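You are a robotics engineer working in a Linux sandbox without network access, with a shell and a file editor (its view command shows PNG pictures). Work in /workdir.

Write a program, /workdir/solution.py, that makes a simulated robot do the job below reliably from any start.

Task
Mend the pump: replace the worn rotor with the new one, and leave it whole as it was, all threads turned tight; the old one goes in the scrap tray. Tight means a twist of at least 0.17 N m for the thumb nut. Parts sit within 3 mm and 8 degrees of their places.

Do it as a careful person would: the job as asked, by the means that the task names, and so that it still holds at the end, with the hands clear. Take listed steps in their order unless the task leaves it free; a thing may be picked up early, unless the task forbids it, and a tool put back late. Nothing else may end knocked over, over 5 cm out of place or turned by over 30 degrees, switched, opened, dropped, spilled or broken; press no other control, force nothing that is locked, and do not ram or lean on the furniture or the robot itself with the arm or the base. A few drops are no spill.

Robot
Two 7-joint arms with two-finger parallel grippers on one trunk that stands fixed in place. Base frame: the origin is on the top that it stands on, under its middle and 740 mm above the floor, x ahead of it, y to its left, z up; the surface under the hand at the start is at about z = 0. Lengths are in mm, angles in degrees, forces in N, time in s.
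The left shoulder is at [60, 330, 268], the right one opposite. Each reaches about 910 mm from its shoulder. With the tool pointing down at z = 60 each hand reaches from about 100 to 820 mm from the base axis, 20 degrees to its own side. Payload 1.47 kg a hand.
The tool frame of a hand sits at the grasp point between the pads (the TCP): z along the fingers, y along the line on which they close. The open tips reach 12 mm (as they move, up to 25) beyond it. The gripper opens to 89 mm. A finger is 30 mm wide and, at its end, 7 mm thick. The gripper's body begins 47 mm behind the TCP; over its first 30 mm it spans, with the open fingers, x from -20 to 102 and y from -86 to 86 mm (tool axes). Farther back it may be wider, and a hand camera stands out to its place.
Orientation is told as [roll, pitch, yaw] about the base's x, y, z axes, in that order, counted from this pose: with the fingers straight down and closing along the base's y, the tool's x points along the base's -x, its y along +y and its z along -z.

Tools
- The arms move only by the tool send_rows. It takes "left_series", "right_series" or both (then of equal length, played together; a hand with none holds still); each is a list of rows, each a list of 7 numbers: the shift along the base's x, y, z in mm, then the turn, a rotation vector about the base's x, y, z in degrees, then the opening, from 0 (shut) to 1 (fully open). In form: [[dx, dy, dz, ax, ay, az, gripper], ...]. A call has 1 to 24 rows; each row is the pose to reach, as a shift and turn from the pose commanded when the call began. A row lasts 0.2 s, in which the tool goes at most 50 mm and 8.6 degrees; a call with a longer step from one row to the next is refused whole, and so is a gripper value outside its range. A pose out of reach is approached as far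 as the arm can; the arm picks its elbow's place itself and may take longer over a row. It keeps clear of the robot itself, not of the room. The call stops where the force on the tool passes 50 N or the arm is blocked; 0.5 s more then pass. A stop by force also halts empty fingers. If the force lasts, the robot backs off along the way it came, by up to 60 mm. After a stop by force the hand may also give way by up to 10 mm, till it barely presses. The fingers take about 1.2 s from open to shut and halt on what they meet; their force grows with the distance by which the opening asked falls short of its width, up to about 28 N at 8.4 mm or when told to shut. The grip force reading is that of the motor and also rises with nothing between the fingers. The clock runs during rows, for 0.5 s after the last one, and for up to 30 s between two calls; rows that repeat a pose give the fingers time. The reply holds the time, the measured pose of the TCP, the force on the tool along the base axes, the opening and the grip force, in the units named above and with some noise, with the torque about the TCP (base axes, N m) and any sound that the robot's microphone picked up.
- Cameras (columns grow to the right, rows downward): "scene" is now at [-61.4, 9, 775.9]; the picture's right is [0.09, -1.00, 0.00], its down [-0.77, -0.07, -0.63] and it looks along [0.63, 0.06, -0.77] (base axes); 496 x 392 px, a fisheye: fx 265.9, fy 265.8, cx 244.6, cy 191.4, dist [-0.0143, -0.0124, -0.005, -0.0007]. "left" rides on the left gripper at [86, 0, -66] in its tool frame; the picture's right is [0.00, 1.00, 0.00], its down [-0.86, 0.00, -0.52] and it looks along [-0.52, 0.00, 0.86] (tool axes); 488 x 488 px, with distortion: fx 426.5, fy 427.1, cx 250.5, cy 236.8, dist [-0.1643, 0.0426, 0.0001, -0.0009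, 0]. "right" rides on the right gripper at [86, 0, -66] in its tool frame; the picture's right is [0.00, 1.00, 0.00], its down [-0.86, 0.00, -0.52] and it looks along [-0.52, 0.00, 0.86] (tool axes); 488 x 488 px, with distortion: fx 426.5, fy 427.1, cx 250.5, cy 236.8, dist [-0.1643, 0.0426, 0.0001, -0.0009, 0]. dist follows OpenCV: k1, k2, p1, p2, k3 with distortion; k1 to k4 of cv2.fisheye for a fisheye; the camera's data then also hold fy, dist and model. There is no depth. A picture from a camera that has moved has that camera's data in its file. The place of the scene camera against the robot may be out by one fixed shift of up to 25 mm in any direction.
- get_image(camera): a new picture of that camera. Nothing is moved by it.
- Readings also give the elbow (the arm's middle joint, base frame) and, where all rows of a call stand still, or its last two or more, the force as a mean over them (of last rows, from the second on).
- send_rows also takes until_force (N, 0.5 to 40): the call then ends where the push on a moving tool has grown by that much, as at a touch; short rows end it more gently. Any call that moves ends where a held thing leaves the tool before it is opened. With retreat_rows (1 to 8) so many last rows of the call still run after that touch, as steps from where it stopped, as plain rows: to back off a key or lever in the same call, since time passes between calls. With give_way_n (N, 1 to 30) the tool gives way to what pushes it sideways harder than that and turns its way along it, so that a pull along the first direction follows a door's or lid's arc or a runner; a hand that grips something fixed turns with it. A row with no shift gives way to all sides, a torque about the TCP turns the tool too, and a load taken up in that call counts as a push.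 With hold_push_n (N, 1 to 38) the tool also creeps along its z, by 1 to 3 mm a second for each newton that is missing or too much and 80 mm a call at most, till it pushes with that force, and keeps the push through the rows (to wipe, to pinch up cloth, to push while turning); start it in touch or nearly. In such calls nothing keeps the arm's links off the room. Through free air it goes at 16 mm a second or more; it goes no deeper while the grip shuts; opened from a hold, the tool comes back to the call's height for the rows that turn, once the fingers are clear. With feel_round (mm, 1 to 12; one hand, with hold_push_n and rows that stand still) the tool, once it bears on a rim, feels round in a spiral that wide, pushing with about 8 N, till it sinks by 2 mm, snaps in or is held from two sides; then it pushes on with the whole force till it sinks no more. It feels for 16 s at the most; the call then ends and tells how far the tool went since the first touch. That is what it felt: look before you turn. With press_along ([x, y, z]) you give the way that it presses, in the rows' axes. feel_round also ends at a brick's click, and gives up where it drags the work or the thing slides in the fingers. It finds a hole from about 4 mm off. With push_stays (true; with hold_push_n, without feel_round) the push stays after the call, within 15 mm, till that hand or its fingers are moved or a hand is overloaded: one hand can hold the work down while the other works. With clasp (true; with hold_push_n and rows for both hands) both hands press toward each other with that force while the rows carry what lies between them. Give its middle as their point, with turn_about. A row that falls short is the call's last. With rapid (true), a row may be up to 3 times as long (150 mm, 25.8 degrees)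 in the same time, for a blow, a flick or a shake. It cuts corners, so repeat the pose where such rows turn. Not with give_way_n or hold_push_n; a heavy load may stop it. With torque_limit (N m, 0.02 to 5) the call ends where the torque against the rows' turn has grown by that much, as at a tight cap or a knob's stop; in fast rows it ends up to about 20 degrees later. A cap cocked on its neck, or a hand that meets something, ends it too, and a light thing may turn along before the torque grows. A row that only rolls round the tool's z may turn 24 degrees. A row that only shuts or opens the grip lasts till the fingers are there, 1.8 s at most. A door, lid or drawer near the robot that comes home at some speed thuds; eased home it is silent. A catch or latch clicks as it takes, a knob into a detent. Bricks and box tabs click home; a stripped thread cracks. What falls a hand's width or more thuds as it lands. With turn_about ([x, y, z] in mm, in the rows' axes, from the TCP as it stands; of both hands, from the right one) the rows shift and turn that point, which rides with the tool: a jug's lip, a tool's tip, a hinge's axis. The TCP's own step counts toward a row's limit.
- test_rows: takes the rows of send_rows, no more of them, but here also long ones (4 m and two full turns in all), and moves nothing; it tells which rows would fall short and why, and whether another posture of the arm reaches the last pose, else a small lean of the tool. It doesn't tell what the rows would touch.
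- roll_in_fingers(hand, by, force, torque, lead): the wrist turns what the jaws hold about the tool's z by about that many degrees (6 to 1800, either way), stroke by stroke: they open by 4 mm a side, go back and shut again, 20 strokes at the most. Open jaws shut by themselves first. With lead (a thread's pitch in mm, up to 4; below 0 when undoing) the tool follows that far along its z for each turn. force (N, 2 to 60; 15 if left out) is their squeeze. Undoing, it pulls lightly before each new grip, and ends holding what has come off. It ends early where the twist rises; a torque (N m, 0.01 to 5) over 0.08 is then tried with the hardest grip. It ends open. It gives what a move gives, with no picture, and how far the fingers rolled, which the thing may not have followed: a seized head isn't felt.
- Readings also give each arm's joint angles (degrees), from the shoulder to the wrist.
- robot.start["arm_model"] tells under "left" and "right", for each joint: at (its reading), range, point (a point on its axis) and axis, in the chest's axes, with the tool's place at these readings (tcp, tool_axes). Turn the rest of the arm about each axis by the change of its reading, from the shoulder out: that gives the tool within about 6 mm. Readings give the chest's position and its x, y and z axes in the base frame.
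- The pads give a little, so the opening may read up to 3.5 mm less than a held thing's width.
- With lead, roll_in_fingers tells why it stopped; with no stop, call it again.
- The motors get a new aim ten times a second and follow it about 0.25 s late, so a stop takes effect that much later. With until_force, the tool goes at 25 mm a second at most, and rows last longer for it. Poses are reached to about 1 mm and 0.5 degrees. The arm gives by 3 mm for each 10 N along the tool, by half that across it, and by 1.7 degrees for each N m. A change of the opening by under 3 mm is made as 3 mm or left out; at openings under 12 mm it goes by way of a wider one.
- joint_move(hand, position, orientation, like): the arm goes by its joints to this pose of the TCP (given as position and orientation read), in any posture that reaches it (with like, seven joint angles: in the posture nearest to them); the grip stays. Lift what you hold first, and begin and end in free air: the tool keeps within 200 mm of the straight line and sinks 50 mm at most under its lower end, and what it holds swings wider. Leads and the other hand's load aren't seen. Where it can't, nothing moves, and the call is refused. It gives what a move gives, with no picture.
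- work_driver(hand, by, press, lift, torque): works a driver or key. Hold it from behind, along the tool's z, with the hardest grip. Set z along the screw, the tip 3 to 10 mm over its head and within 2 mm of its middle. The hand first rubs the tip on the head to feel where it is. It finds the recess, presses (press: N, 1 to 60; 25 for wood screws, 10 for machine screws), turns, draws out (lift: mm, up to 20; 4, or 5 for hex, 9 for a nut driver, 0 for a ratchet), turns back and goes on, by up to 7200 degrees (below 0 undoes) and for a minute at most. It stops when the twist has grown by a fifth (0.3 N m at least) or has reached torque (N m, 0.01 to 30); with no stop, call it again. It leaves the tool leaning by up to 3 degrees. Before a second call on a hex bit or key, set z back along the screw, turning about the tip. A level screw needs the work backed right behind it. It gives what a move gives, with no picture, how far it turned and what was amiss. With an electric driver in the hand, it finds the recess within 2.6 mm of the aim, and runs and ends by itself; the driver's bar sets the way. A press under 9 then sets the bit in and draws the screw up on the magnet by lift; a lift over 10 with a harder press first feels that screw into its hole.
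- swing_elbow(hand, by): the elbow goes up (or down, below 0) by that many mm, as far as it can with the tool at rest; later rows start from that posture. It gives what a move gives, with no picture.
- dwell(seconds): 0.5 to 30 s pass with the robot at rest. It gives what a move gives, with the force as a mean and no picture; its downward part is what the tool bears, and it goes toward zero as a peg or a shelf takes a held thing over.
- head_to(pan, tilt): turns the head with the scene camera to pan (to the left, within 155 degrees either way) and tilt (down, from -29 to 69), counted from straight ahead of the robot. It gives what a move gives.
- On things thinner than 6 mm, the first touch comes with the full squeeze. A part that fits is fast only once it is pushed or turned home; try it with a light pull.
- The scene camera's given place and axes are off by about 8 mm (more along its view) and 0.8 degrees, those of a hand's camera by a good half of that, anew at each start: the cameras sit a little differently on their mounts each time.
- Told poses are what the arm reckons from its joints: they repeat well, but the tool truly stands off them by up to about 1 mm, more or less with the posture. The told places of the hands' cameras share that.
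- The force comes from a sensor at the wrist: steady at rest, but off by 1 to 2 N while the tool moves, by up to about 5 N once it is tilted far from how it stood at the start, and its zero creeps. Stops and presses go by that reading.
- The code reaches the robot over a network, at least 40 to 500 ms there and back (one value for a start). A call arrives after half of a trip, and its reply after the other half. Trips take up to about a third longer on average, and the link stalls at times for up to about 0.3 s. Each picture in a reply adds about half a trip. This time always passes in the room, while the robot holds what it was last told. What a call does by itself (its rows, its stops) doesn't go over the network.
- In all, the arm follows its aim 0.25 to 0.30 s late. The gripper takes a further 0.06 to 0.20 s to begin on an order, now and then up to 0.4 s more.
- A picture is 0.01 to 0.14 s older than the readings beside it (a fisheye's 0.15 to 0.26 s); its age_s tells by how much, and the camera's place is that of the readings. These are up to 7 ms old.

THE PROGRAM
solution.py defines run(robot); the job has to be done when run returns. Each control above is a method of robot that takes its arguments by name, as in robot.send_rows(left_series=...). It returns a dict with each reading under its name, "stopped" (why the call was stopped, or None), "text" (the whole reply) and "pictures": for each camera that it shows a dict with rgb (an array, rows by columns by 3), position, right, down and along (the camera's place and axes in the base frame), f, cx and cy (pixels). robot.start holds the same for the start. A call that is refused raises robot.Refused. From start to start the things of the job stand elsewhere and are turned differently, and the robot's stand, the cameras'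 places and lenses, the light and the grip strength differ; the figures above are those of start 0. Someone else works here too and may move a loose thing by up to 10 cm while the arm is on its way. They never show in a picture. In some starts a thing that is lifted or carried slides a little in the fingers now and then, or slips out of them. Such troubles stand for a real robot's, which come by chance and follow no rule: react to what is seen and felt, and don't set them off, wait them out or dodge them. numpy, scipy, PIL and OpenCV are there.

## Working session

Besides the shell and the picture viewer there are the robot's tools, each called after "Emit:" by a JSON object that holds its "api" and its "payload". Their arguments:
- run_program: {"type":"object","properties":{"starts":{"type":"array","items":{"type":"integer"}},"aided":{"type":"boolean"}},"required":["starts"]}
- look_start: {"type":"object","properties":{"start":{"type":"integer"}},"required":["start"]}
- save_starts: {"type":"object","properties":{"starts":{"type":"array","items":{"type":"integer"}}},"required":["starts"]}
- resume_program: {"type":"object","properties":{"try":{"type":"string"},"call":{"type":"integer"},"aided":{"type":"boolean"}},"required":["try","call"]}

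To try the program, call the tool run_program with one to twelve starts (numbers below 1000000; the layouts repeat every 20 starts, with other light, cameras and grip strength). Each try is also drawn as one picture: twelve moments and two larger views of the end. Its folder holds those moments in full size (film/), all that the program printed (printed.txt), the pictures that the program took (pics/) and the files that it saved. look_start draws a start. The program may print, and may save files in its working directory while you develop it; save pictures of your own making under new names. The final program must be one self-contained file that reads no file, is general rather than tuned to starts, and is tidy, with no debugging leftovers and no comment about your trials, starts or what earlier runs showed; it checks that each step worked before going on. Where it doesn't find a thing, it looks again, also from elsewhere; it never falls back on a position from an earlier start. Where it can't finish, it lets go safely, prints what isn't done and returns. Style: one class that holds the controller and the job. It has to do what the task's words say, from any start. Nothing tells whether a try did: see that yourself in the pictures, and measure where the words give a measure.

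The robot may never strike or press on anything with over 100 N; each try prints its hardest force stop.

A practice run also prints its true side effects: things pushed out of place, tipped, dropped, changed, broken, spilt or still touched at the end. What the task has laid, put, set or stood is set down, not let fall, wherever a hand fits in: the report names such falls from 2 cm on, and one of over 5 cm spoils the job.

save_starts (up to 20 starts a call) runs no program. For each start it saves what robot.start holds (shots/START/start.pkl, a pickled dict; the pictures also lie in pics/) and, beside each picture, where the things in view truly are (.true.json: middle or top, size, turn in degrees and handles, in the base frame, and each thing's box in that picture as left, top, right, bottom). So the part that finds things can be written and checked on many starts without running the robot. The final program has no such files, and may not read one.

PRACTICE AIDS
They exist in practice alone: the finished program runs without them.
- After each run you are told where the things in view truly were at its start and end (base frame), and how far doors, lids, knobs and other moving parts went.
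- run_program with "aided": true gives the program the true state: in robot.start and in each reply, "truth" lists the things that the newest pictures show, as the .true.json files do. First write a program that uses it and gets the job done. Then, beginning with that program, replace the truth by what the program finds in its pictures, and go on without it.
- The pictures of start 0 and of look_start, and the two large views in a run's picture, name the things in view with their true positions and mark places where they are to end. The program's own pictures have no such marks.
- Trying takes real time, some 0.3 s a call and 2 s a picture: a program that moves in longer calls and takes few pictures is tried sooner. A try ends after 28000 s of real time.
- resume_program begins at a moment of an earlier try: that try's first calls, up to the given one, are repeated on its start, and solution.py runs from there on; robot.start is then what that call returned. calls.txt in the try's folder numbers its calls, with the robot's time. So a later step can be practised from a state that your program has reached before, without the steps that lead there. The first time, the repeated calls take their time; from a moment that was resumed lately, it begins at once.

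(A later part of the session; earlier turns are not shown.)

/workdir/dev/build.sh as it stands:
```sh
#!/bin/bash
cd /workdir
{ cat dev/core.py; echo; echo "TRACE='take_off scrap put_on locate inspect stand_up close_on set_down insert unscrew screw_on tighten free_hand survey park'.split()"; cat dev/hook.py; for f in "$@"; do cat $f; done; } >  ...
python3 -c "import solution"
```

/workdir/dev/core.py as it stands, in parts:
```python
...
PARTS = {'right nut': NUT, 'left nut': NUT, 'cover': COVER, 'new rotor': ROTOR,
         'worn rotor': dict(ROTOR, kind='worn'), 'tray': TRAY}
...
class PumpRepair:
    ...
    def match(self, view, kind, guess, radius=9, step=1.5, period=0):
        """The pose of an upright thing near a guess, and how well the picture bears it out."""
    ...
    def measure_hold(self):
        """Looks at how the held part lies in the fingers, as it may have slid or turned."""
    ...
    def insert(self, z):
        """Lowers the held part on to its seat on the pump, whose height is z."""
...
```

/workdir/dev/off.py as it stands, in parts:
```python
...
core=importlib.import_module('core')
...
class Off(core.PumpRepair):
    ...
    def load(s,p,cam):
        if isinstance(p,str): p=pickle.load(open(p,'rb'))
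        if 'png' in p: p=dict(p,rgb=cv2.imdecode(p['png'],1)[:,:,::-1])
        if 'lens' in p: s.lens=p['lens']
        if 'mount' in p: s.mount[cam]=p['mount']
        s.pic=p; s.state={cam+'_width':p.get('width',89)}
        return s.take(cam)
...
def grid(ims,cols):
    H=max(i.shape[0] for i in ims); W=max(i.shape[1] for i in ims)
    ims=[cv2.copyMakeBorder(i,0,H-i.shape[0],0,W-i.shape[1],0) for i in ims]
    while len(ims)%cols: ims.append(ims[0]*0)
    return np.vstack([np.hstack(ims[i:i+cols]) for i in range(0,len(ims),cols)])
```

Emit:
{"api": "run_program", "payload": {"starts": [100,101,102,103,104,105,106,107,108,109,110,111]}}

```text
start 100: the program ran to its end; ended at 565 s after 226 calls; force stops 0; side effects: none; picture: runs/029_start100/film.png
truly, at the start (base frame, mm): new rotor middle [305.0, -200.0, 18.0], turned 78.0 degrees; pump cover middle [310.0, 0.0, 87.0], turned -90.0 degrees; thumb nut middle [310.0, 52.0, 89.0], turned -90.0 degrees; thumb nut middle [310.0, -52.0, 89.0], turned -90.0 degrees; worn rotor middle [310.0, 0.0, 74.0], turned -90.0 degrees; scrap tray top [290.0, 250.0, 4.0], turned -90.0 degrees; leaflet middle [530.0, 28.0, 133.0], turned -95.0 degrees; scrap tray middle [290.0, 250.0, 14.0], turned -90.0 degrees
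truly, at the end (base frame, mm): new rotor middle [310.0, 0.0, 74.0], turned 90.0 degrees; pump cover middle [311.0, 0.0, 87.0], turned -90.0 degrees; thumb nut middle [310.0, 52.0, 88.0], turned 70.0 degrees; thumb nut middle [310.0, -52.0, 88.0], turned 92.0 degrees; worn rotor middle [290.0, 250.0, 22.0], turned -60.0 degrees; scrap tray top [290.0, 250.0, 4.0], turned -90.0 degrees; scrap tray middle [290.0, 250.0, 14.0], turned -90.0 degrees
The pump is mended.

start 101: the program ran to its end; ended at 606 s after 233 calls; force stops 0; side effects: none; picture: runs/029_start101/film.png
truly, at the start (base frame, mm): new rotor middle [252.0, -247.0, 18.0], turned -48.0 degrees; pump cover middle [310.0, -50.0, 87.0], turned -90.0 degrees; thumb nut middle [310.0, 2.0, 89.0], turned -90.0 degrees; thumb nut middle [310.0, -102.0, 89.0], turned -90.0 degrees; worn rotor middle [310.0, -50.0, 74.0], turned -90.0 degrees; scrap tray top [290.0, 200.0, 4.0], turned -90.0 degrees; leaflet middle [552.0, -81.0, 133.0], turned -86.0 degrees; scrap tray middle [290.0, 200.0, 14.0], turned -90.0 degrees
truly, at the end (base frame, mm): new rotor middle [310.0, -50.0, 74.0], turned 0.0 degrees; pump cover middle [311.0, -50.0, 87.0], turned -90.0 degrees; thumb nut middle [310.0, 2.0, 88.0], turned 88.0 degrees; thumb nut middle [310.0, -102.0, 88.0], turned 85.0 degrees; worn rotor middle [289.0, 199.0, 22.0], turned -60.0 degrees; scrap tray top [290.0, 200.0, 4.0], turned -90.0 degrees; scrap tray middle [290.0, 200.0, 14.0], turned -90.0 degrees
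The pump is mended.

start 102: the program ran to its end; ended at 582 s after 231 calls; force stops 0; side effects: none; picture: runs/029_start102/film.png
truly, at the start (base frame, mm): new rotor middle [251.0, -218.0, 18.0], turned -53.0 degrees; pump cover middle [310.0, -50.0, 87.0], turned -90.0 degrees; thumb nut middle [310.0, 2.0, 89.0], turned -90.0 degrees; thumb nut middle [310.0, -102.0, 89.0], turned -90.0 degrees; worn rotor middle [310.0, -50.0, 74.0], turned -90.0 degrees; scrap tray top [290.0, 200.0, 4.0], turned -90.0 degrees; leaflet middle [571.0, 6.0, 133.0], turned -94.0 degrees; scrap tray middle [290.0, 200.0, 14.0], turned -90.0 degrees
truly, at the end (base frame, mm): new rotor middle [310.0, -50.0, 74.0], turned 0.0 degrees; pump cover middle [310.0, -49.0, 87.0], turned -90.0 degrees; thumb nut middle [310.0, 2.0, 88.0], turned 66.0 degrees; thumb nut middle [310.0, -102.0, 88.0], turned 79.0 degrees; worn rotor middle [289.0, 200.0, 22.0], turned -60.0 degrees; scrap tray top [290.0, 200.0, 4.0], turned -90.0 degrees; scrap tray middle [290.0, 200.0, 14.0], turned -90.0 degrees
The pump is mended.

start 103: the program ran to its end; ended at 579 s after 228 calls; force stops 0; side effects: none; picture: runs/029_start103/film.png
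truly, at the start (base frame, mm): new rotor middle [431.0, -259.0, 18.0], turned -118.0 degrees; pump cover middle [360.0, 0.0, 87.0], turned -90.0 degrees; thumb nut middle [360.0, 52.0, 89.0], turned -90.0 degrees; thumb nut middle [360.0, -52.0, 89.0], turned -90.0 degrees; worn rotor middle [360.0, 0.0, 74.0], turned -90.0 degrees; scrap tray top [340.0, 250.0, 4.0], turned -90.0 degrees; scrap tray middle [340.0, 250.0, 14.0], turned -90.0 degrees; leaflet middle [635.0, 112.0, 133.0], turned -95.0 degrees
truly, at the end (base frame, mm): new rotor middle [360.0, 0.0, 74.0], turned -90.0 degrees; pump cover middle [360.0, 0.0, 87.0], turned -90.0 degrees; thumb nut middle [360.0, 52.0, 88.0], turned 78.0 degrees; thumb nut middle [360.0, -52.0, 88.0], turned 77.0 degrees; worn rotor middle [338.0, 249.0, 22.0], turned -45.0 degrees; scrap tray top [340.0, 250.0, 4.0], turned -90.0 degrees; scrap tray middle [340.0, 250.0, 14.0], turned -90.0 degrees
The pump is mended.

start 104: the program ran to its end; ended at 769 s after 319 calls; force stops 0; side effects: none; picture: runs/029_start104/film.png
truly, at the start (base frame, mm): new rotor middle [250.0, -258.0, 18.0], turned 114.0 degrees; pump cover middle [360.0, -50.0, 87.0], turned -90.0 degrees; thumb nut middle [360.0, 2.0, 89.0], turned -90.0 degrees; thumb nut middle [360.0, -102.0, 89.0], turned -90.0 degrees; worn rotor middle [360.0, -50.0, 74.0], turned -90.0 degrees; scrap tray top [340.0, 200.0, 4.0], turned -90.0 degrees; scrap tray middle [340.0, 200.0, 14.0], turned -90.0 degrees; leaflet middle [689.0, -138.0, 133.0], turned -100.0 degrees
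truly, at the end (base frame, mm): new rotor middle [360.0, -50.0, 74.0], turned -180.0 degrees; pump cover middle [360.0, -50.0, 87.0], turned -90.0 degrees; thumb nut middle [269.0, 112.0, 10.0], turned 152.0 degrees; thumb nut middle [360.0, -102.0, 88.0], turned 68.0 degrees; worn rotor middle [339.0, 201.0, 22.0], turned -60.0 degrees; scrap tray top [340.0, 202.0, 4.0], turned -90.0 degrees; scrap tray middle [340.0, 202.0, 14.0], turned -90.0 degrees
Could not put the cover on: the cover is not in the fingers.
Could not screw the left nut on: the left nut is not on its stud.
Could not screw the left nut on: the right hand did not get through.
Could not screw the left nut on: the right hand does not get there.
Could not screw the left nut on: the right hand does not get there.
Could not screw the left nut on: the right hand does not get there.
Could not screw the left nut on: the right hand does not get there.
Could not screw the left nut on: the right hand does not get there.
Not done: screw the left nut on

start 105: the program ran to its end; ended at 580 s after 230 calls; force stops 0; side effects: none; picture: runs/029_start105/film.png
truly, at the start (base frame, mm): new rotor middle [136.0, -43.0, 18.0], turned 12.0 degrees; pump cover middle [310.0, -50.0, 87.0], turned -90.0 degrees; thumb nut middle [310.0, 2.0, 89.0], turned -90.0 degrees; thumb nut middle [310.0, -102.0, 89.0], turned -90.0 degrees; worn rotor middle [310.0, -50.0, 74.0], turned -90.0 degrees; scrap tray top [290.0, 200.0, 4.0], turned -90.0 degrees; leaflet middle [531.0, 35.0, 133.0], turned -85.0 degrees; scrap tray middle [290.0, 200.0, 14.0], turned -90.0 degrees
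truly, at the end (base frame, mm): new rotor middle [310.0, -50.0, 74.0], turned 180.0 degrees; pump cover middle [310.0, -51.0, 87.0], turned -90.0 degrees; thumb nut middle [310.0, 2.0, 88.0], turned 67.0 degrees; thumb nut middle [310.0, -102.0, 88.0], turned 76.0 degrees; worn rotor middle [289.0, 199.0, 22.0], turned -60.0 degrees; scrap tray top [290.0, 200.0, 4.0], turned -90.0 degrees; scrap tray middle [290.0, 200.0, 14.0], turned -90.0 degrees
The pump is mended.

start 106: the program ran to its end; ended at 604 s after 228 calls; force stops 0; side effects: none; picture: runs/029_start106/film.png
truly, at the start (base frame, mm): new rotor middle [450.0, -273.0, 18.0], turned 152.0 degrees; pump cover middle [310.0, -50.0, 87.0], turned -90.0 degrees; thumb nut middle [310.0, 2.0, 89.0], turned -90.0 degrees; thumb nut middle [310.0, -102.0, 89.0], turned -90.0 degrees; worn rotor middle [310.0, -50.0, 74.0], turned -90.0 degrees; scrap tray top [290.0, 200.0, 4.0], turned -90.0 degrees; leaflet middle [605.0, 77.0, 133.0], turned -78.0 degrees; scrap tray middle [290.0, 200.0, 14.0], turned -90.0 degrees; spares box middle [680.0, -580.0, 35.0], turned -102.0 degrees
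truly, at the end (base frame, mm): new rotor middle [310.0, -50.0, 74.0], turned -180.0 degrees; pump cover middle [310.0, -50.0, 87.0], turned -90.0 degrees; thumb nut middle [310.0, 2.0, 88.0], turned 66.0 degrees; thumb nut middle [310.0, -102.0, 88.0], turned 74.0 degrees; worn rotor middle [290.0, 200.0, 22.0], turned -61.0 degrees; scrap tray top [290.0, 200.0, 4.0], turned -90.0 degrees; scrap tray middle [290.0, 200.0, 14.0], turned -90.0 degrees
The pump is mended.

start 107: the program ran to its end; ended at 564 s after 229 calls; force stops 0; side effects: none; picture: runs/029_start107/film.png
truly, at the start (base frame, mm): new rotor middle [279.0, -41.0, 18.0], turned -51.0 degrees; pump cover middle [360.0, 100.0, 87.0], turned -90.0 degrees; thumb nut middle [360.0, 152.0, 89.0], turned -90.0 degrees; thumb nut middle [360.0, 48.0, 89.0], turned -90.0 degrees; worn rotor middle [360.0, 100.0, 74.0], turned -90.0 degrees; scrap tray top [340.0, 350.0, 4.0], turned -90.0 degrees; scrap tray middle [340.0, 350.0, 14.0], turned -90.0 degrees; leaflet middle [658.0, 210.0, 133.0], turned -99.0 degrees
truly, at the end (base frame, mm): new rotor middle [360.0, 100.0, 74.0], turned 0.0 degrees; pump cover middle [360.0, 99.0, 87.0], turned -90.0 degrees; thumb nut middle [360.0, 152.0, 88.0], turned 72.0 degrees; thumb nut middle [360.0, 48.0, 88.0], turned 86.0 degrees; worn rotor middle [340.0, 351.0, 22.0], turned -30.0 degrees; scrap tray top [340.0, 350.0, 4.0], turned -90.0 degrees; scrap tray middle [340.0, 350.0, 14.0], turned -90.0 degrees
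The pump is mended.

start 108: the program ran to its end; ended at 576 s after 226 calls; force stops 0; side effects: none; picture: runs/029_start108/film.png
truly, at the start (base frame, mm): new rotor middle [371.0, -171.0, 18.0], turned 62.0 degrees; pump cover middle [310.0, 0.0, 87.0], turned -90.0 degrees; thumb nut middle [310.0, 52.0, 89.0], turned -90.0 degrees; thumb nut middle [310.0, -52.0, 89.0], turned -90.0 degrees; worn rotor middle [310.0, 0.0, 74.0], turned -90.0 degrees; scrap tray top [290.0, 250.0, 4.0], turned -90.0 degrees; leaflet middle [575.0, -89.0, 133.0], turned -102.0 degrees; scrap tray middle [290.0, 250.0, 14.0], turned -90.0 degrees
truly, at the end (base frame, mm): new rotor middle [310.0, 0.0, 74.0], turned -180.0 degrees; pump cover middle [310.0, 0.0, 87.0], turned -90.0 degrees; thumb nut middle [310.0, 52.0, 88.0], turned 70.0 degrees; thumb nut middle [310.0, -52.0, 88.0], turned 96.0 degrees; worn rotor middle [290.0, 250.0, 22.0], turned -60.0 degrees; scrap tray top [290.0, 250.0, 4.0], turned -90.0 degrees; scrap tray middle [290.0, 250.0, 14.0], turned -90.0 degrees
The pump is mended.

start 109: the program ran to its end; ended at 571 s after 227 calls; force stops 0; side effects: none; picture: runs/029_start109/film.png
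truly, at the start (base frame, mm): new rotor middle [202.0, -65.0, 18.0], turned -114.0 degrees; pump cover middle [310.0, -50.0, 87.0], turned -90.0 degrees; thumb nut middle [310.0, 2.0, 89.0], turned -90.0 degrees; thumb nut middle [310.0, -102.0, 89.0], turned -90.0 degrees; worn rotor middle [310.0, -50.0, 74.0], turned -90.0 degrees; scrap tray top [290.0, 200.0, 4.0], turned -90.0 degrees; scrap tray middle [290.0, 200.0, 14.0], turned -90.0 degrees; leaflet middle [657.0, -104.0, 133.0], turned -90.0 degrees
truly, at the end (base frame, mm): new rotor middle [310.0, -50.0, 74.0], turned -90.0 degrees; pump cover middle [310.0, -49.0, 87.0], turned -90.0 degrees; thumb nut middle [310.0, 2.0, 88.0], turned 78.0 degrees; thumb nut middle [310.0, -102.0, 88.0], turned 78.0 degrees; worn rotor middle [290.0, 200.0, 22.0], turned -60.0 degrees; scrap tray top [290.0, 200.0, 4.0], turned -90.0 degrees; scrap tray middle [290.0, 200.0, 14.0], turned -90.0 degrees
The pump is mended.

start 110: the program ran to its end; ended at 632 s after 227 calls; force stops 0; side effects: none; picture: runs/029_start110/film.png
truly, at the start (base frame, mm): new rotor middle [234.0, -233.0, 18.0], turned -89.0 degrees; pump cover middle [360.0, 0.0, 87.0], turned -90.0 degrees; thumb nut middle [360.0, 52.0, 89.0], turned -90.0 degrees; thumb nut middle [360.0, -52.0, 89.0], turned -90.0 degrees; worn rotor middle [360.0, 0.0, 74.0], turned -90.0 degrees; scrap tray top [340.0, 250.0, 4.0], turned -90.0 degrees; leaflet middle [696.0, -125.0, 133.0], turned -90.0 degrees; scrap tray middle [340.0, 250.0, 14.0], turned -90.0 degrees
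truly, at the end (base frame, mm): new rotor middle [360.0, 0.0, 74.0], turned -90.0 degrees; pump cover middle [360.0, 1.0, 87.0], turned -90.0 degrees; thumb nut middle [360.0, 52.0, 88.0], turned 72.0 degrees; thumb nut middle [360.0, -52.0, 88.0], turned 75.0 degrees; worn rotor middle [340.0, 249.0, 22.0], turned -51.0 degrees; scrap tray top [340.0, 250.0, 4.0], turned -90.0 degrees; scrap tray middle [340.0, 250.0, 14.0], turned -90.0 degrees
Could not take the cover off: the cover is not in the fingers.
The pump is mended.

start 111: the program ran to its end; ended at 647 s after 266 calls; force stops 0; side effects: none; picture: runs/029_start111/film.png
truly, at the start (base frame, mm): new rotor middle [233.0, -246.0, 18.0], turned 113.0 degrees; pump cover middle [310.0, 0.0, 87.0], turned -90.0 degrees; thumb nut middle [310.0, 52.0, 89.0], turned -90.0 degrees; thumb nut middle [310.0, -52.0, 89.0], turned -90.0 degrees; worn rotor middle [310.0, 0.0, 74.0], turned -90.0 degrees; scrap tray top [290.0, 250.0, 4.0], turned -90.0 degrees; leaflet middle [554.0, -85.0, 133.0], turned -74.0 degrees; scrap tray middle [290.0, 250.0, 14.0], turned -90.0 degrees
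truly, at the end (base frame, mm): new rotor middle [310.0, 0.0, 74.0], turned -180.0 degrees; pump cover middle [311.0, 0.0, 87.0], turned -90.0 degrees; thumb nut middle [310.0, 52.0, 88.0], turned -31.0 degrees; thumb nut middle [310.0, -52.0, 88.0], turned 98.0 degrees; worn rotor middle [291.0, 250.0, 22.0], turned -60.0 degrees; scrap tray top [290.0, 250.0, 4.0], turned -90.0 degrees; scrap tray middle [290.0, 250.0, 14.0], turned -90.0 degrees
Could not take the left nut off: the left nut is not in the fingers.
The pump is mended.
```

```bash
cd /workdir; ls runs/029_start104/pics | tail -42 | grep png | tr '\n' ' '; echo; awk '$1>=215' runs/029_start104/calls.txt | tr '\n' ';'; echo; cat runs/029_start104/pics/$(ls runs/029_start104/pics | grep json | tail -1)
```

```text
189_right.png 191_right.png 196_right.png 198_right.png 205_right.png 210_right.png 213_right.png 245_right.png 248_right.png 250_right.png 255_right.png 257_right.png 274_right.png 291_right.png 305_right.png 307_right.png 309_right.png 312_right.png 314_right.png 316_right.png 318_right.png 
215 610.5 s get_image;216 612.0 s send_rows;217 614.2 s send_rows;218 615.5 s send_rows;219 617.4 s send_rows;220 618.8 s send_rows;221 620.6 s send_rows;222 622.0 s send_rows;223 623.7 s send_rows;224 625.1 s send_rows;225 627.0 s send_rows;226 628.4 s send_rows;227 630.1 s send_rows;228 631.4 s send_rows;229 633.1 s send_rows;230 634.9 s send_rows;231 635.3 s get_image;232 636.8 s send_rows;233 639.1 s send_rows;234 640.5 s send_rows;235 642.4 s send_rows;236 643.8 s send_rows;237 645.6 s send_rows;238 647.0 s send_rows;239 648.8 s send_rows;240 650.2 s send_rows;241 651.8 s send_rows;242 653.0 s send_rows;243 654.9 s send_rows;244 656.2 s send_rows;245 658.2 s send_rows;246 660.0 s send_rows;247 660.4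 s get_image;248 662.0 s send_rows;249 664.4 s send_rows;250 665.7 s send_rows;251 668.0 s send_rows;252 669.8 s send_rows;253 671.8 s send_rows;254 675.9 s send_rows;255 680.2 s send_rows;256 682.8 s send_rows;257 684.6 s send_rows;258 686.1 s send_rows;259 688.8 s send_rows;260 689.2 s get_image;261 691.8 s send_rows;262 692.2 s get_image;263 694.9 s send_rows;264 695.4 s get_image;265 703.0 s send_rows;266 705.5 s send_rows;267 705.9 s get_image;268 709.0 s send_rows;269 709.4 s get_image;270 711.9 s send_rows;271 712.3 s get_image;272 714.9 s send_rows;273 715.3 s get_image;274 717.9 s test_rows;275 718.2 s test_rows;276 718.7 s test_rows;277 719.2 s test_rows;278 724.8 s send_rows;279 730.3 s send_rows;280 731.6 s send_rows;281 733.3 s send_rows;282 737.0 s send_rows;283 737.5 s test_rows;284 741.2 s send_rows;285 741.6 s test_rows;286 742.0 s test_rows;287 742.4 s test_rows;288 742.9 s test_rows;289 743.3 s test_rows;290 743.8 s test_rows;291 744.2 s test_rows;292 744.6 s test_rows;293 745.0 s test_rows;294 745.4 s test_rows;295 745.9 s test_rows;296 746.4 s test_rows;297 746.7 s test_rows;298 747.1 s test_rows;299 747.5 s test_rows;300 747.9 s test_rows;301 748.4 s test_rows;302 748.8 s test_rows;303 749.2 s test_rows;304 749.5 s test_rows;305 750.1 s test_rows;306 750.5 s test_rows;307 750.9 s test_rows;308 751.3 s test_rows;309 751.8 s test_rows;310 752.3 s test_rows;311 752.6 s test_rows;312 753.0 s test_rows;313 753.4 s test_rows;314 753.8 s test_rows;315 755.7 s send_rows;316 757.3 s send_rows;317 759.3 s send_rows;318 764.8 s send_rows;319 768.6 s joint_move;
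{"position": [369.3, -17.7, 216.0], "right": [-0.8931, -0.4499, 0.0014], "down": [-0.3846, 0.7653, 0.5162], "along": [-0.2333, 0.4605, -0.8565], "f": 426.5, "cx": 250.5, "cy": 236.8, "fy": 427.1, "dist": [-0.1643, 0.0426, 0.0001, -0.0009, 0], "model": "radial", "age_s": 0.024}
```

View /workdir/runs/029_start104/film.png

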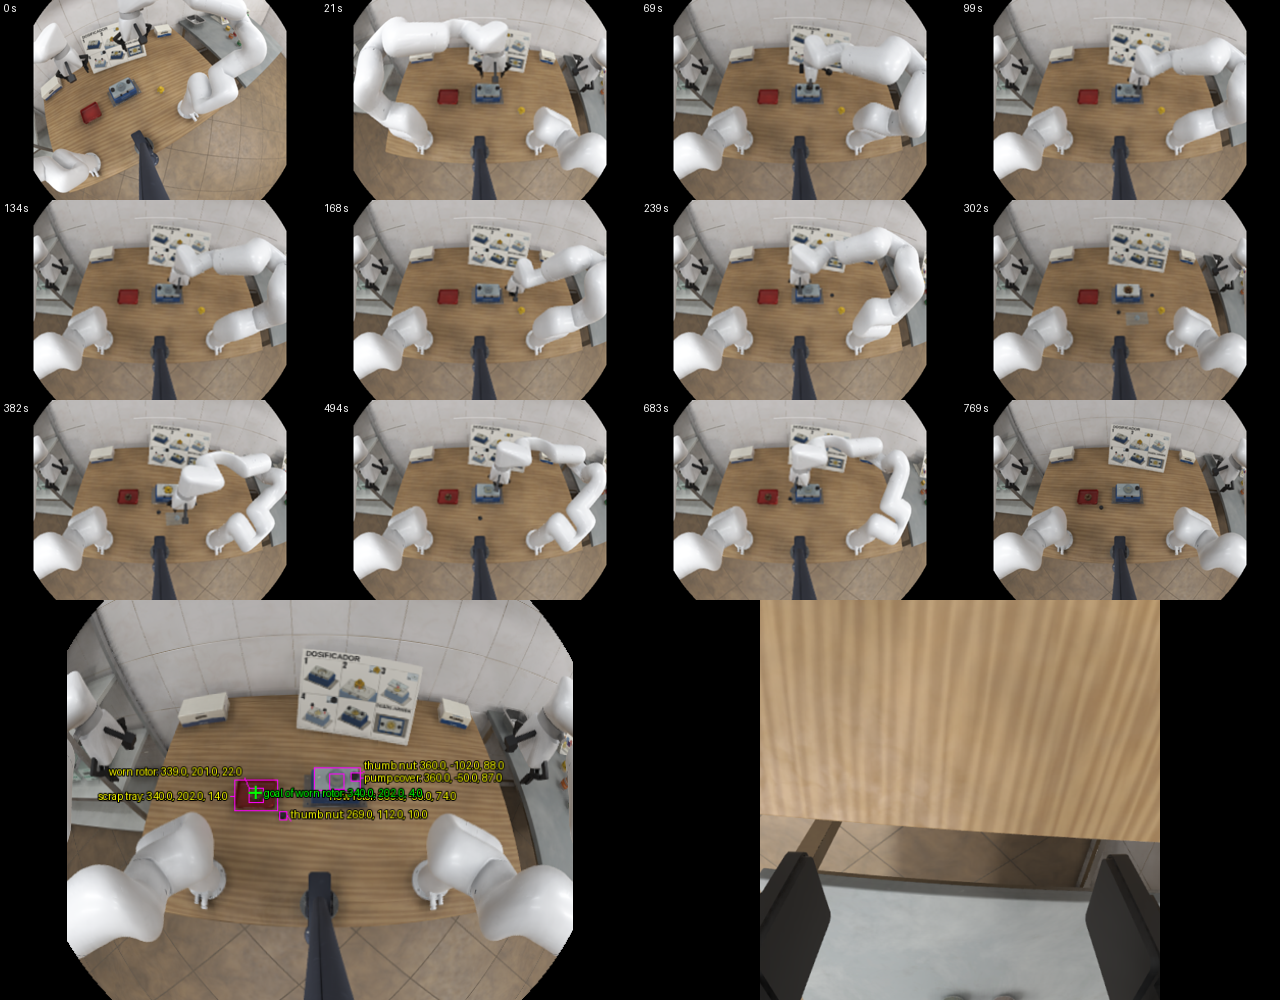

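```bash
cd /workdir; bash dev/build.sh; ls runs/029_start104/pics | grep png | tr '\n' ' '; awk '$1>=125 && $1<215' runs/029_start104/calls.txt | sed 's/ s / /; s/send_rows/r/' | tr '\n' ';'
```

```text
000_left.png 000_right.png 000_scene.png 008_scene.png 011_left.png 013_left.png 016_left.png 018_left.png 021_left.png 028_right.png 030_right.png 033_right.png 035_right.png 038_right.png 044_right.png 083_right.png 131_left.png 138_left.png 144_left.png 150_right.png 154_right.png 157_right.png 168_right.png 173_right.png 179_right.png 181_right.png 183_right.png 187_right.png 189_right.png 191_right.png 196_right.png 198_right.png 205_right.png 210_right.png 213_right.png 245_right.png 248_right.png 250_right.png 255_right.png 257_right.png 274_right.png 291_right.png 305_right.png 307_right.png 309_right.png 312_right.png 314_right.png 316_right.png 318_right.png 125 369.9 r;126 371.2 r;127 373.0 r;128 374.3 r;129 376.6 r;130 378.5 r;131 380.0 r;132 382.1 r;133 382.5 get_image;134 384.3 r;135 389.9 r;136 391.2 r;137 393.1 r;138 393.5 get_image;139 397.6 r;140 399.4 r;141 400.9 r;142 403.2 r;143 403.6 get_image;144 406.1 r;145 406.6 get_image;146 409.1 r;147 409.5 get_image;148 445.2 r;149 447.8 r;150 448.1 get_image;151 451.1 r;152 451.5 get_image;153 453.5 r;154 453.9 get_image;155 455.7 r;156 461.3 r;157 462.7 r;158 465.0 r;159 465.4 get_image;160 468.3 r;161 468.7 get_image;162 470.2 r;163 473.6 r;164 475.1 r;165 476.6 r;166 479.0 r;167 479.5 get_image;168 481.2 r;169 486.8 r;170 488.4 r;171 490.1 r;172 490.6 get_image;173 494.3 r;174 494.7 get_image;175 496.2 r;176 499.1 r;177 500.6 r;178 502.3 r;179 507.4 r;180 512.3 r;181 516.7 r;182 520.7 r;183 525.8 r;184 529.9 r;185 534.3 r;186 539.4 r;187 543.7 r;188 548.0 r;189 552.4 r;190 556.7 r;191 561.1 r;192 565.3 r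;193 569.4 r;194 573.5 r;195 576.2 r;196 578.4 r;197 580.0 r;198 581.5 r;199 583.1 r;200 584.6 r;201 586.3 r;202 587.9 r;203 588.2 get_image;204 590.0 r;205 592.8 r;206 593.2 get_image;207 595.0 r;208 595.4 get_image;209 597.0 r;210 602.5 r;211 604.0 r;212 605.7 r;213 606.1 get_image;214 610.1 r;
```

Emit:
{"api": "run_program", "payload": {"starts": [104,111], "aided": true}}

```text
start 104: the program ran to its end; ended at 639 s after 224 calls; force stops 0; side effects: none; picture: runs/030_start104/film.png
truly, at the start (base frame, mm): new rotor middle [250.0, -258.0, 18.0], turned 114.0 degrees; pump cover middle [360.0, -50.0, 87.0], turned -90.0 degrees; thumb nut middle [360.0, 2.0, 89.0], turned -90.0 degrees; thumb nut middle [360.0, -102.0, 89.0], turned -90.0 degrees; worn rotor middle [360.0, -50.0, 74.0], turned -90.0 degrees; scrap tray top [340.0, 200.0, 4.0], turned -90.0 degrees; scrap tray middle [340.0, 200.0, 14.0], turned -90.0 degrees; leaflet middle [689.0, -138.0, 133.0], turned -100.0 degrees
truly, at the end (base frame, mm): new rotor middle [360.0, -50.0, 74.0], turned -180.0 degrees; pump cover middle [360.0, -50.0, 87.0], turned -89.0 degrees; thumb nut middle [360.0, 2.0, 88.0], turned 91.0 degrees; thumb nut middle [360.0, -102.0, 88.0], turned 76.0 degrees; worn rotor middle [339.0, 200.0, 22.0], turned -60.0 degrees; scrap tray top [340.0, 200.0, 4.0], turned -90.0 degrees; scrap tray middle [340.0, 200.0, 14.0], turned -90.0 degrees
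The pump is mended.
 224  638.7 END wall 1235

start 111: the program ran to its end; ended at 584 s after 232 calls; force stops 0; side effects: none; picture: runs/030_start111/film.png
truly, at the start (base frame, mm): new rotor middle [233.0, -246.0, 18.0], turned 113.0 degrees; pump cover middle [310.0, 0.0, 87.0], turned -90.0 degrees; thumb nut middle [310.0, 52.0, 89.0], turned -90.0 degrees; thumb nut middle [310.0, -52.0, 89.0], turned -90.0 degrees; worn rotor middle [310.0, 0.0, 74.0], turned -90.0 degrees; scrap tray top [290.0, 250.0, 4.0], turned -90.0 degrees; leaflet middle [554.0, -85.0, 133.0], turned -74.0 degrees; scrap tray middle [290.0, 250.0, 14.0], turned -90.0 degrees
truly, at the end (base frame, mm): new rotor middle [310.0, 0.0, 74.0], turned -180.0 degrees; pump cover middle [310.0, -1.0, 87.0], turned -90.0 degrees; thumb nut middle [310.0, 52.0, 88.0], turned 82.0 degrees; thumb nut middle [310.0, -52.0, 88.0], turned 70.0 degrees; worn rotor middle [290.0, 249.0, 22.0], turned -60.0 degrees; scrap tray top [290.0, 250.0, 4.0], turned -90.0 degrees; scrap tray middle [290.0, 250.0, 14.0], turned -90.0 degrees
The pump is mended.
 232  583.9 END wall 1150
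```

```bash
cd /workdir; cat > dev/grid.py <<'EOF'
import sys,cv2,numpy as np,json
sys.path.insert(0,'/workdir/dev')
from off import grid
run=sys.argv[1]; cols=int(sys.argv[2]); ims=[]
for n in sys.argv[3:]:
    import glob
    f=glob.glob(f'/workdir/runs/{run}/pics/{int(n):03d}_*.png')[0]
    im=cv2.resize(cv2.imread(f),None,fx=.66,fy=.66,interpolation=cv2.INTER_AREA); j=json.load(open(f[:-3]+'json'))
    cv2.putText(im,f"{n} {np.round(j['position']).astype(int)}",(3,14),0,0.45,(0,255,0),1); ims.append(im)
cv2.imwrite('/workdir/dev/a.png',grid(ims,cols))
EOF
python3 dev/grid.py 029_start104 5 205 210 213 245 248 250 255 257 274 291 305 307 309 312 314; cat > solution.py <<'EOF'
def run(robot):
    s=robot.start
    print({k:v for k,v in s.items() if k.startswith('right')})
    print(s['text'])
    r=robot.get_image(camera='right'); print(r.get('truth'))
EOF
```

```text
(no output)
```

View /workdir/dev/a.png

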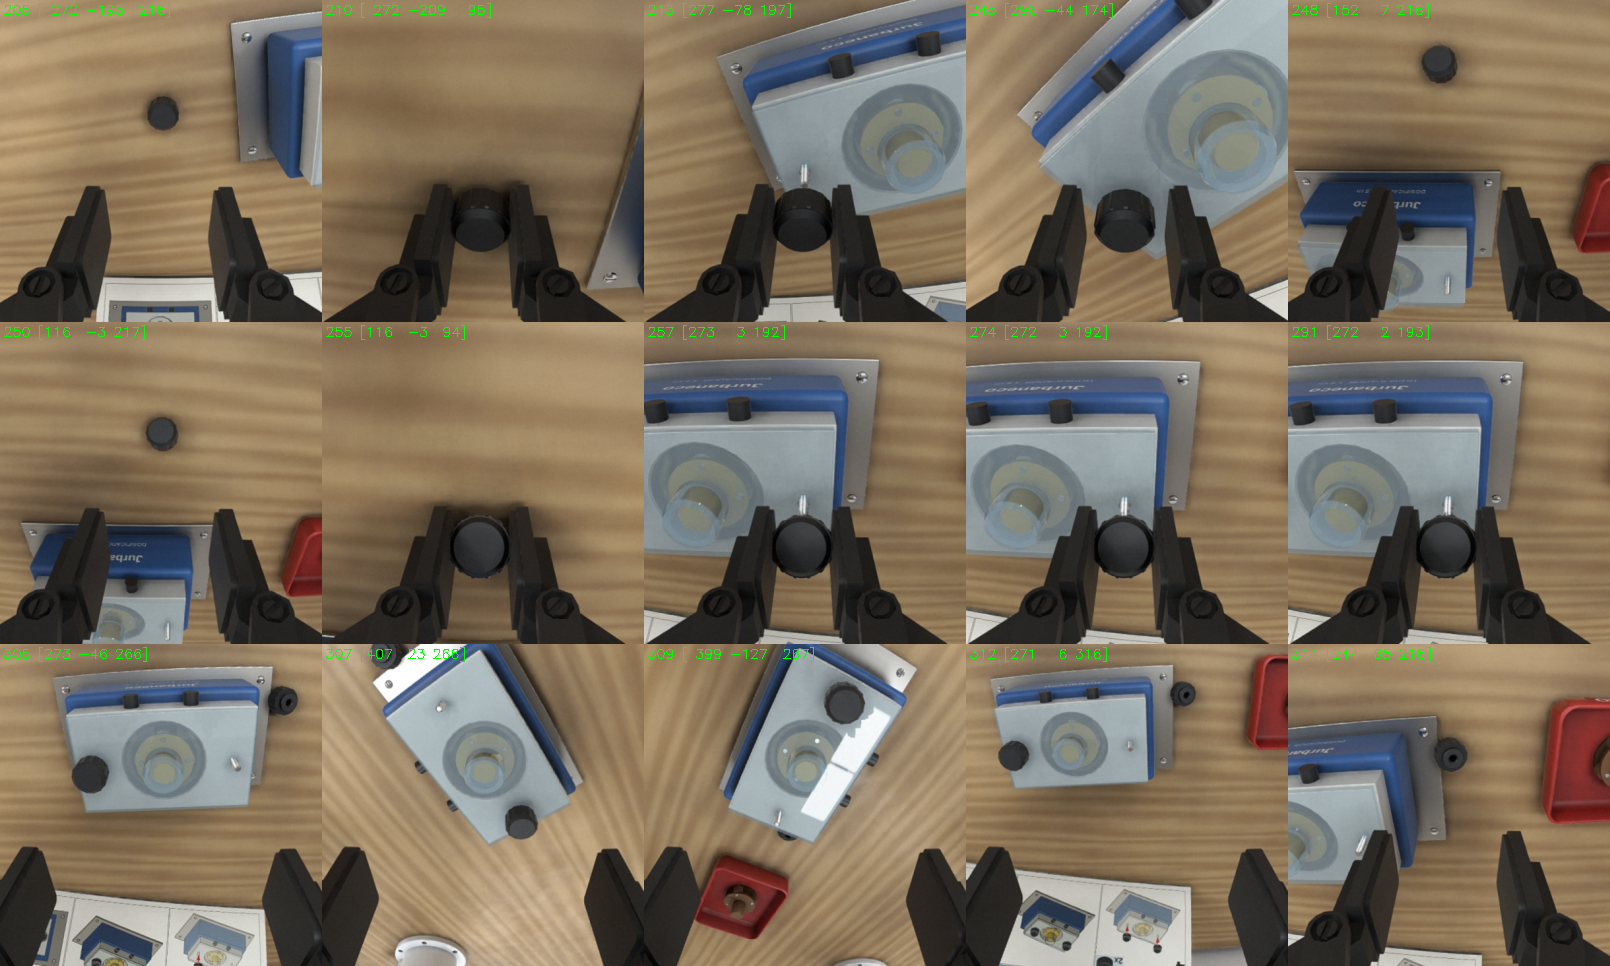

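```bash
cd /workdir; grep -n "send_rows\|joint_move" runs/030_start104/log.txt | awk '$2>=108 && $2<=135' | sed -E 's/F \[[^]]*\] M \[[^]]*\]//' | cut -c1-200; cat > dev/t29.py <<'EOF'
from off import *
o=Off(); res={}
class O(Off):
    def fit(s,*a,**k):
        v,q=super().fit(*a,**k); s.qs.append(q); return v,q
o=O()
for f in sorted(glob.glob('/workdir/runs/0[123][0-9]_start*/pics.pkl')):
    run=f.split('/')[3]
    if int(run[:3])<19 or int(run[:3]) in (20,21,28): continue
    P=pickle.load(open(f,'rb'))
    for i,p in enumerate(P):
        if not p['held'] or p['held']=='worn rotor' or 'lens' not in p: continue
        o.qs=[]; v=o.load(p,p['cam']); o.hand=p['cam']; o.held=p['held']; o.hold=p['hold']
        o.measure_hold(); res.setdefault(core.PARTS[o.held]['kind'],[]).append((max(o.qs),run,i))
for k,r in res.items():
    print(k,len(r),np.percentile([x[0] for x in r],[0,2,5,25,50,75]),[(round(x[0],2),*x[1:]) for x in sorted(r)[:4]])
EOF
cd dev; python3 t29.py
```

```text
138: 108  327.6 send_rows l {'until_force': 6} p [339.5 200.2 59.1] o [0.2 0.1 29.9]  w 18.0 g 27.8 j [7 -11 19 161 7 30 -130] 
139: 109  329.8 send_rows l {'until_force': 3} p [339.3 200.2 48.8] o [0.1 0.1 30.0]  w 18.0 g 27.8 j [7 -9 19 162 6 27 -130] stopped in row 7 (left hand): TOUCH
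140: 110  331.5 send_rows l  p [339.3 200.1 48.7] o [0.1 0.1 29.9]  w 44.7 g 0.0 j [7 -9 19 162 6 27 -130] 
141: 111  333.3 send_rows l  p [339.6 200.4 149.5] o [-0.2 0.0 29.9]  w 44.7 g 0.0 j [10 -27 15 156 9 51 -132] 
152: 113  335.7 send_rows l  p [339.5 200.9 200.6] o [-0.1 0.0 29.9]  w 44.7 g 0.1 j [10 -32 14 150 8 61 -132] 
153: 114  339.9 send_rows l  p [259.7 501.2 320.4] o [-0.2 0.0 30.0]  w 88.8 g 0.2 j [5 -51 -28 136 -21 91 -164] 
154: 115  341.7 joint_move l  p [260.3 500.3 320.5] o [0.1 0.2 85.4]  w 88.8 g 0.0 j [-30 -43 -7 138 -5 86 -129] 
155: 116  346.5 send_rows r  p [246.0 -256.5 149.1] o [-0.1 -0.1 -0.2]  w 44.1 g 0.1 j [17 -58 5 172 4 65 -162] 
160: 118  350.3 send_rows r  p [250.3 -257.6 150.7] o [0.2 0.0 -66.3]  w 44.1 g 0.1 j [2 -60 20 171 18 67 -108] 
161: 119  357.0 send_rows r {'until_force': 6} p [250.2 -258.2 46.0] o [0.3 0.0 -66.1]  w 44.1 g 0.1 j [72 -76 -77 176 -76 77 -46] 
162: 120  358.7 send_rows r  p [250.1 -258.0 45.8] o [0.3 0.0 -66.0]  w 18.0 g 28.0 j [72 -76 -77 176 -76 77 -46] 
166: 122  364.1 send_rows r  p [360.7 -49.8 144.2] o [-0.1 0.2 -0.3]  w 18.0 g 27.5 j [138 -66 -78 131 -64 84 -90] 
169: 124  366.2 send_rows r  p [359.5 -49.9 144.3] o [-0.1 0.2 -0.3]  w 18.0 g 27.9 j [138 -66 -77 131 -64 84 -90] 
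170: 125  370.8 send_rows r {'until_force': 6} p [359.5 -49.1 101.7] o [-0.1 0.2 -0.3]  w 18.0 g 27.7 j [139 -67 -84 133 -69 79 -89] stopped in row 18 (right hand): TOUCH
171: 126  372.5 send_rows r  p [359.7 -50.0 101.8] o [-0.1 0.2 -0.3]  w 44.7 g 0.0 j [138 -67 -84 133 -69 79 -89] 
172: 127  374.1 send_rows r  p [359.5 -50.5 149.9] o [0.0 0.2 -0.3]  w 44.7 g 0.0 j [137 -65 -77 131 -62 83 -91] 
177: 128  376.3 send_rows r  p [202.2 -89.2 149.5] o [0.2 -0.2 0.1]  w 44.7 g 0.2 j [128 -70 -60 155 -55 83 -74] 
182: 130  378.7 send_rows r  p [202.9 -87.4 150.9] o [0.0 0.2 0.0]  w 44.7 g 0.0 j [128 -69 -60 155 -55 83 -74] 
183: 131  384.2 send_rows r {'until_force': 6} p [203.2 -87.5 42.9] o [0.0 0.2 0.0]  w 44.7 g 0.1 j [132 -64 -84 160 -75 68 -70] 
184: 132  385.6 send_rows r {'until_force': 6} p [203.3 -87.7 33.6] o [0.0 0.2 0.0]  w 44.7 g 0.1 j [133 -64 -87 160 -78 67 -69] 
185: 133  387.3 send_rows r  p [203.2 -87.8 33.7] o [0.0 0.2 0.0]  w 27.9 g 27.6 j [133 -64 -86 160 -78 67 -69] 
189: 135  391.8 send_rows r  p [360.8 -50.1 131.7] o [-0.2 0.1 -0.1]  w 27.9 g 27.3 j [137 -64 -80 132 -64 80 -91] 
rotor 75 [0.69 0.7  0.73 0.83 0.87 0.9 ] [(np.float64(0.69), '024_start88', 17), (np.float64(0.7), '022_start72', 17), (np.float64(0.7), '019_start68', 17), (np.float64(0.73), '024_start92', 20)]
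cover 74 [0.59 0.6  0.61 0.67 0.72 0.75] [(np.float64(0.59), '022_start83', 21), (np.float64(0.6), '024_start80', 21), (np.float64(0.6), '019_start62', 21), (np.float64(0.61), '024_start80', 20)]
nut 143 [0.47 0.5  0.58 0.76 0.93 1.  ] [(np.float64(0.48), '022_start72', 23), (np.float64(0.5), '022_start73', 24), (np.float64(0.5), '022_start73', 28), (np.float64(0.5), '024_start89', 23)]
```

Emit:
{"api": "resume_program", "payload": {"try": "029_start104", "call": 284, "aided": true}}

```text
start 104: the program ran to its end; ended at 742 s after 1 calls; force stops 0; side effects: dp nut0 is still touched; picture: runs/031_start104/film.png
truly, at the start (base frame, mm): new rotor middle [250.0, -258.0, 18.0], turned 114.0 degrees; pump cover middle [360.0, -50.0, 87.0], turned -90.0 degrees; thumb nut middle [360.0, 2.0, 89.0], turned -90.0 degrees; thumb nut middle [360.0, -102.0, 89.0], turned -90.0 degrees; worn rotor middle [360.0, -50.0, 74.0], turned -90.0 degrees; scrap tray top [340.0, 200.0, 4.0], turned -90.0 degrees; scrap tray middle [340.0, 200.0, 14.0], turned -90.0 degrees; leaflet middle [689.0, -138.0, 133.0], turned -100.0 degrees
truly, at the end (base frame, mm): new rotor middle [360.0, -50.0, 74.0], turned -180.0 degrees; pump cover middle [360.0, -50.0, 87.0], turned -90.0 degrees; thumb nut middle [270.0, 81.0, 55.0], turned -133.0 degrees; thumb nut middle [360.0, -102.0, 88.0], turned 68.0 degrees; worn rotor middle [339.0, 201.0, 22.0], turned -60.0 degrees; scrap tray top [340.0, 202.0, 4.0], turned -90.0 degrees; scrap tray middle [340.0, 202.0, 14.0], turned -90.0 degrees
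{'right_position': [263.5, 89.1, 75.1], 'right_orientation': [0.1, -7.0, -53.4], 'right_contact_force': [-0.3, -0.2, -0.1], 'right_moment': [0.04, -0.05, 0.0], 'right_width': 24.3, 'right_gripper_force': 27.9, 'right_joint angles': [175.5, -72.9, -89.4, 119.0, -76.3, 89.0, -13.0], 'right_elbow': [343.2, -299.8, 354.9], 'right hand out of reach, approached as far as the arm can': 'row 14 (row 14: joint 1 at its end (1 is at the shoulder); short by 1.0 mm and 6.0 degrees)', "right joints allow a turn about the tool's z of": [190.0, -160.0]}
time_s: 741.2
left_position: [260.0, 500.0, 320.0]
left_orientation: [0.0, -0.1, 85.3]
left_contact_force: [-0.1, -0.2, 0.0]
left_moment: [0.0, 0.01, 0.02]
left_width: 88.8
left_gripper_force: 0.1
left_joint angles: [-29.1, -43.5, -7.5, 137.7, -5.3, 85.5, -128.8]
left_elbow: [-87.1, 256.0, 516.1]
right_position: [263.5, 89.1, 75.1]
right_orientation: [0.1, -7.0, -53.4]
right_contact_force: [-0.3, -0.2, -0.1]
right_moment: [0.04, -0.05, 0.0]
right_width: 24.3
right_gripper_force: 27.9
right_joint angles: [175.5, -72.9, -89.4, 119.0, -76.3, 89.0, -13.0]
right_elbow: [343.2, -299.8, 354.9]
right hand out of reach, approached as far as the arm can: row 14 (row 14: joint 1 at its end (1 is at the shoulder); short by 1.0 mm and 6.0 degrees)
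right joints allow a turn about the tool's z of: [190.0, -160.0]
chest position: [-0.1, -0.1, 267.9]
chest axes: [[1.0, 0.0, 0.0], [0.0, 1.0, 0.0], [0.0, 0.0, 1.0]]
head pan, tilt: [-0.1, 61.9]
[{'name': 'new rotor', 'centre': [360.0, -50.0, 74.0], 'size': [46.0, 46.0, 36.0], 'yaw': -180.0, 'tilt': 0, 'foot_top_z': [56.0, 92.0]}, {'name': 'pump cover', 'centre': [360.0, -50.0, 87.0], 'size': [132.0, 78.0, 25.0], 'yaw': -90.0, 'tilt': 0, 'foot_top_z': [74.0, 99.0]}, {'name': 'thumb nut', 'centre': [270.0, 81.0, 55.0], 'size': [25.0, 25.0, 19.0], 'yaw': -133.0, 'tilt': 149, 'foot_top_z': [40.0, 71.0]}, {'name': 'thumb nut', 'centre': [360.0, -102.0, 88.0], 'size': [25.0, 25.0, 19.0], 'yaw': 68.0, 'tilt': 0, 'foot_top_z': [79.0, 98.0]}, {'name': 'worn rotor', 'centre': [339.0, 201.0, 22.0], 'size': [46.0, 46.0, 36.0], 'yaw': -60.0, 'tilt': 0, 'foot_top_z': [4.0, 40.0]}, {'name': 'scrap tray', 'top': [340.0, 202.0, 4.0], 'size': [116.0, 86.0], 'yaw': -90.0}, {'name': 'scrap tray', 'centre': [340.0, 202.0, 14.0], 'size': [130.0, 100.0, 28.0], 'yaw': -90.0, 'tilt': 0, 'foot_top_z': [0.0, 28.0]}]
```

```bash
cd /workdir; cat > dev/t30.py <<'EOF'
import re,glob,numpy as np
for f in sorted(glob.glob('runs/02[24]_*/log.txt')+glob.glob('runs/030_*/log.txt')+glob.glob('runs/028_*/log.txt')+glob.glob('runs/019_*/log.txt')):
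    J={'r':[],'l':[]}
    for l in open(f):
        m=re.match(r'\s*(\d+)\s+\S+ send_rows (\w) .* j \[([^\]]*)\]',l)
        if m and int(m[1])>5: J[m[2]].append([float(x) for x in m[3].split()])
    print(f[5:16],*[f"{h} j1 {np.min(J[h],0)[0]:.0f}..{np.max(J[h],0)[0]:.0f} j3 {np.min(J[h],0)[2]:.0f}..{np.max(J[h],0)[2]:.0f} (med {np.median(J[h],0)[2]:.0f}) |" for h in 'rl'])
EOF
python3 dev/t30.py
```

```text
019_start60 r j1 -46..40 j3 -26..81 (med 46) | l j1 -54..9 j3 -9..77 (med 47) |
019_start61 r j1 -36..36 j3 -30..79 (med 32) | l j1 -5..47 j3 -39..54 (med 43) |
019_start62 r j1 -54..37 j3 -30..107 (med 35) | l j1 -5..47 j3 -39..52 (med 43) |
019_start63 r j1 -4..54 j3 -39..52 (med 26) | l j1 -53..11 j3 -18..52 (med 39) |
019_start64 r j1 -32..58 j3 -37..70 (med 33) | l j1 3..41 j3 -39..47 (med 26) |
019_start65 r j1 -66..62 j3 -31..110 (med 32) | l j1 -6..46 j3 -39..54 (med 43) |
019_start66 r j1 -49..38 j3 -30..108 (med 40) | l j1 -5..48 j3 -39..51 (med 42) |
019_start67 r j1 -99..74 j3 -38..152 (med 50) | l j1 -53..6 j3 3..70 (med 32) |
019_start68 r j1 -44..66 j3 -35..74 (med 29) | l j1 -53..6 j3 -7..79 (med 50) |
019_start69 r j1 -52..42 j3 -35..105 (med 37) | l j1 -5..46 j3 -38..53 (med 43) |
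019_start70 r j1 -1..175 j3 -117..44 (med -69) | l j1 -52..11 j3 -19..51 (med 40) |
019_start71 r j1 -27..175 j3 -111..75 (med -38) | l j1 -53..7 j3 -6..79 (med 49) |
022_start64 r j1 -33..46 j3 -39..71 (med 26) | l j1 3..26 j3 -28..48 (med 22) |
022_start67 r j1 -36..59 j3 -38..74 (med 48) | l j1 -46..6 j3 -9..70 (med 32) |
022_start72 r j1 -46..36 j3 -38..121 (med 54) | l j1 -33..6 j3 -28..79 (med 49) |
022_start73 r j1 -44..39 j3 -28..74 (med 24) | l j1 10..40 j3 -32..52 (med 24) |
022_start74 r j1 -1..52 j3 -39..52 (med 28) | l j1 -37..11 j3 -19..60 (med 42) |
022_start75 r j1 -122..73 j3 -33..143 (med 30) | l j1 -52..12 j3 -8..67 (med 31) |
022_start76 r j1 -121..76 j3 -39..143 (med 34) | l j1 -37..25 j3 -29..62 (med 36) |
022_start77 r j1 -56..38 j3 -30..105 (med 41) | l j1 -5..22 j3 -28..50 (med 28) |
022_start78 r j1 -38..74 j3 -34..111 (med 27) | l j1 -52..12 j3 -8..67 (med 31) |
022_start79 r j1 -99..47 j3 -39..136 (med 66) | l j1 2..25 j3 -28..50 (med 23) |
022_start81 r j1 -49..48 j3 -39..102 (med 32) | l j1 -6..21 j3 -28..55 (med 30) |
022_start83 r j1 -17..55 j3 -39..54 (med 28) | l j1 -37..11 j3 -19..61 (med 42) |
024_start76 r j1 -30..56 j3 -31..89 (med 24) | l j1 -38..10 j3 -18..60 (med 42) |
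024_start80 r j1 -31..38 j3 -21..78 (med 40) | l j1 -33..9 j3 -29..78 (med 48) |
024_start82 r j1 -129..36 j3 -29..154 (med 64) | l j1 -6..22 j3 -29..54 (med 29) |
024_start84 r j1 -31..42 j3 -39..69 (med 23) | l j1 2..26 j3 -28..50 (med 23) |
024_start85 r j1 -98..12 j3 -11..152 (med 67) | l j1 -6..22 j3 -28..53 (med 29) |
024_start86 r j1 -53..75 j3 -31..106 (med 39) | l j1 -5..22 j3 -29..51 (med 30) |
024_start87 r j1 -116..61 j3 -37..144 (med 44) | l j1 -46..6 j3 -8..71 (med 31) |
024_start88 r j1 -44..46 j3 -39..117 (med 33) | l j1 -33..7 j3 -29..78 (med 47) |
024_start89 r j1 -52..31 j3 -29..105 (med 41) | l j1 -6..21 j3 -29..52 (med 30) |
024_start90 r j1 -2..172 j3 -117..45 (med -66) | l j1 -38..13 j3 -19..61 (med 42) |
024_start91 r j1 -44..175 j3 -110..98 (med -50) | l j1 -33..7 j3 -28..78 (med 47) |
024_start92 r j1 -113..25 j3 -20..148 (med 90) | l j1 -34..9 j3 -28..77 (med 47) |
028_start60 r j1 -35..38 j3 -19..114 (med 60) | l j1 -30..9 j3 -9..77 (med 48) |
028_start61 r j1 -36..65 j3 21..79 (med 40) | l j1 -6..13 j3 -22..53 (med 44) |
028_start62 r j1 -59..114 j3 -16..79 (med 42) | l j1 -5..13 j3 -23..52 (med 44) |
028_start64 r j1 -33..115 j3 -36..68 (med 29) | l j1 3..26 j3 -27..48 (med 30) |
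028_start65 r j1 -108..46 j3 -31..148 (med 47) | l j1 -7..11 j3 -22..55 (med 46) |
028_start69 r j1 -42..102 j3 -26..79 (med 40) | l j1 -5..14 j3 -22..51 (med 43) |
028_start70 r j1 -18..103 j3 -21..59 (med 26) | l j1 -11..12 j3 -19..43 (med 39) |
028_start71 r j1 -68..118 j3 -54..108 (med 30) | l j1 -32..17 j3 -35..78 (med 3) |
030_start10 r j1 -33..157 j3 -108..71 (med -69) | l j1 2..26 j3 -28..51 (med 22) |
030_start11 r j1 -28..170 j3 -110..76 (med -72) | l j1 -33..7 j3 -28..79 (med 48) |
```

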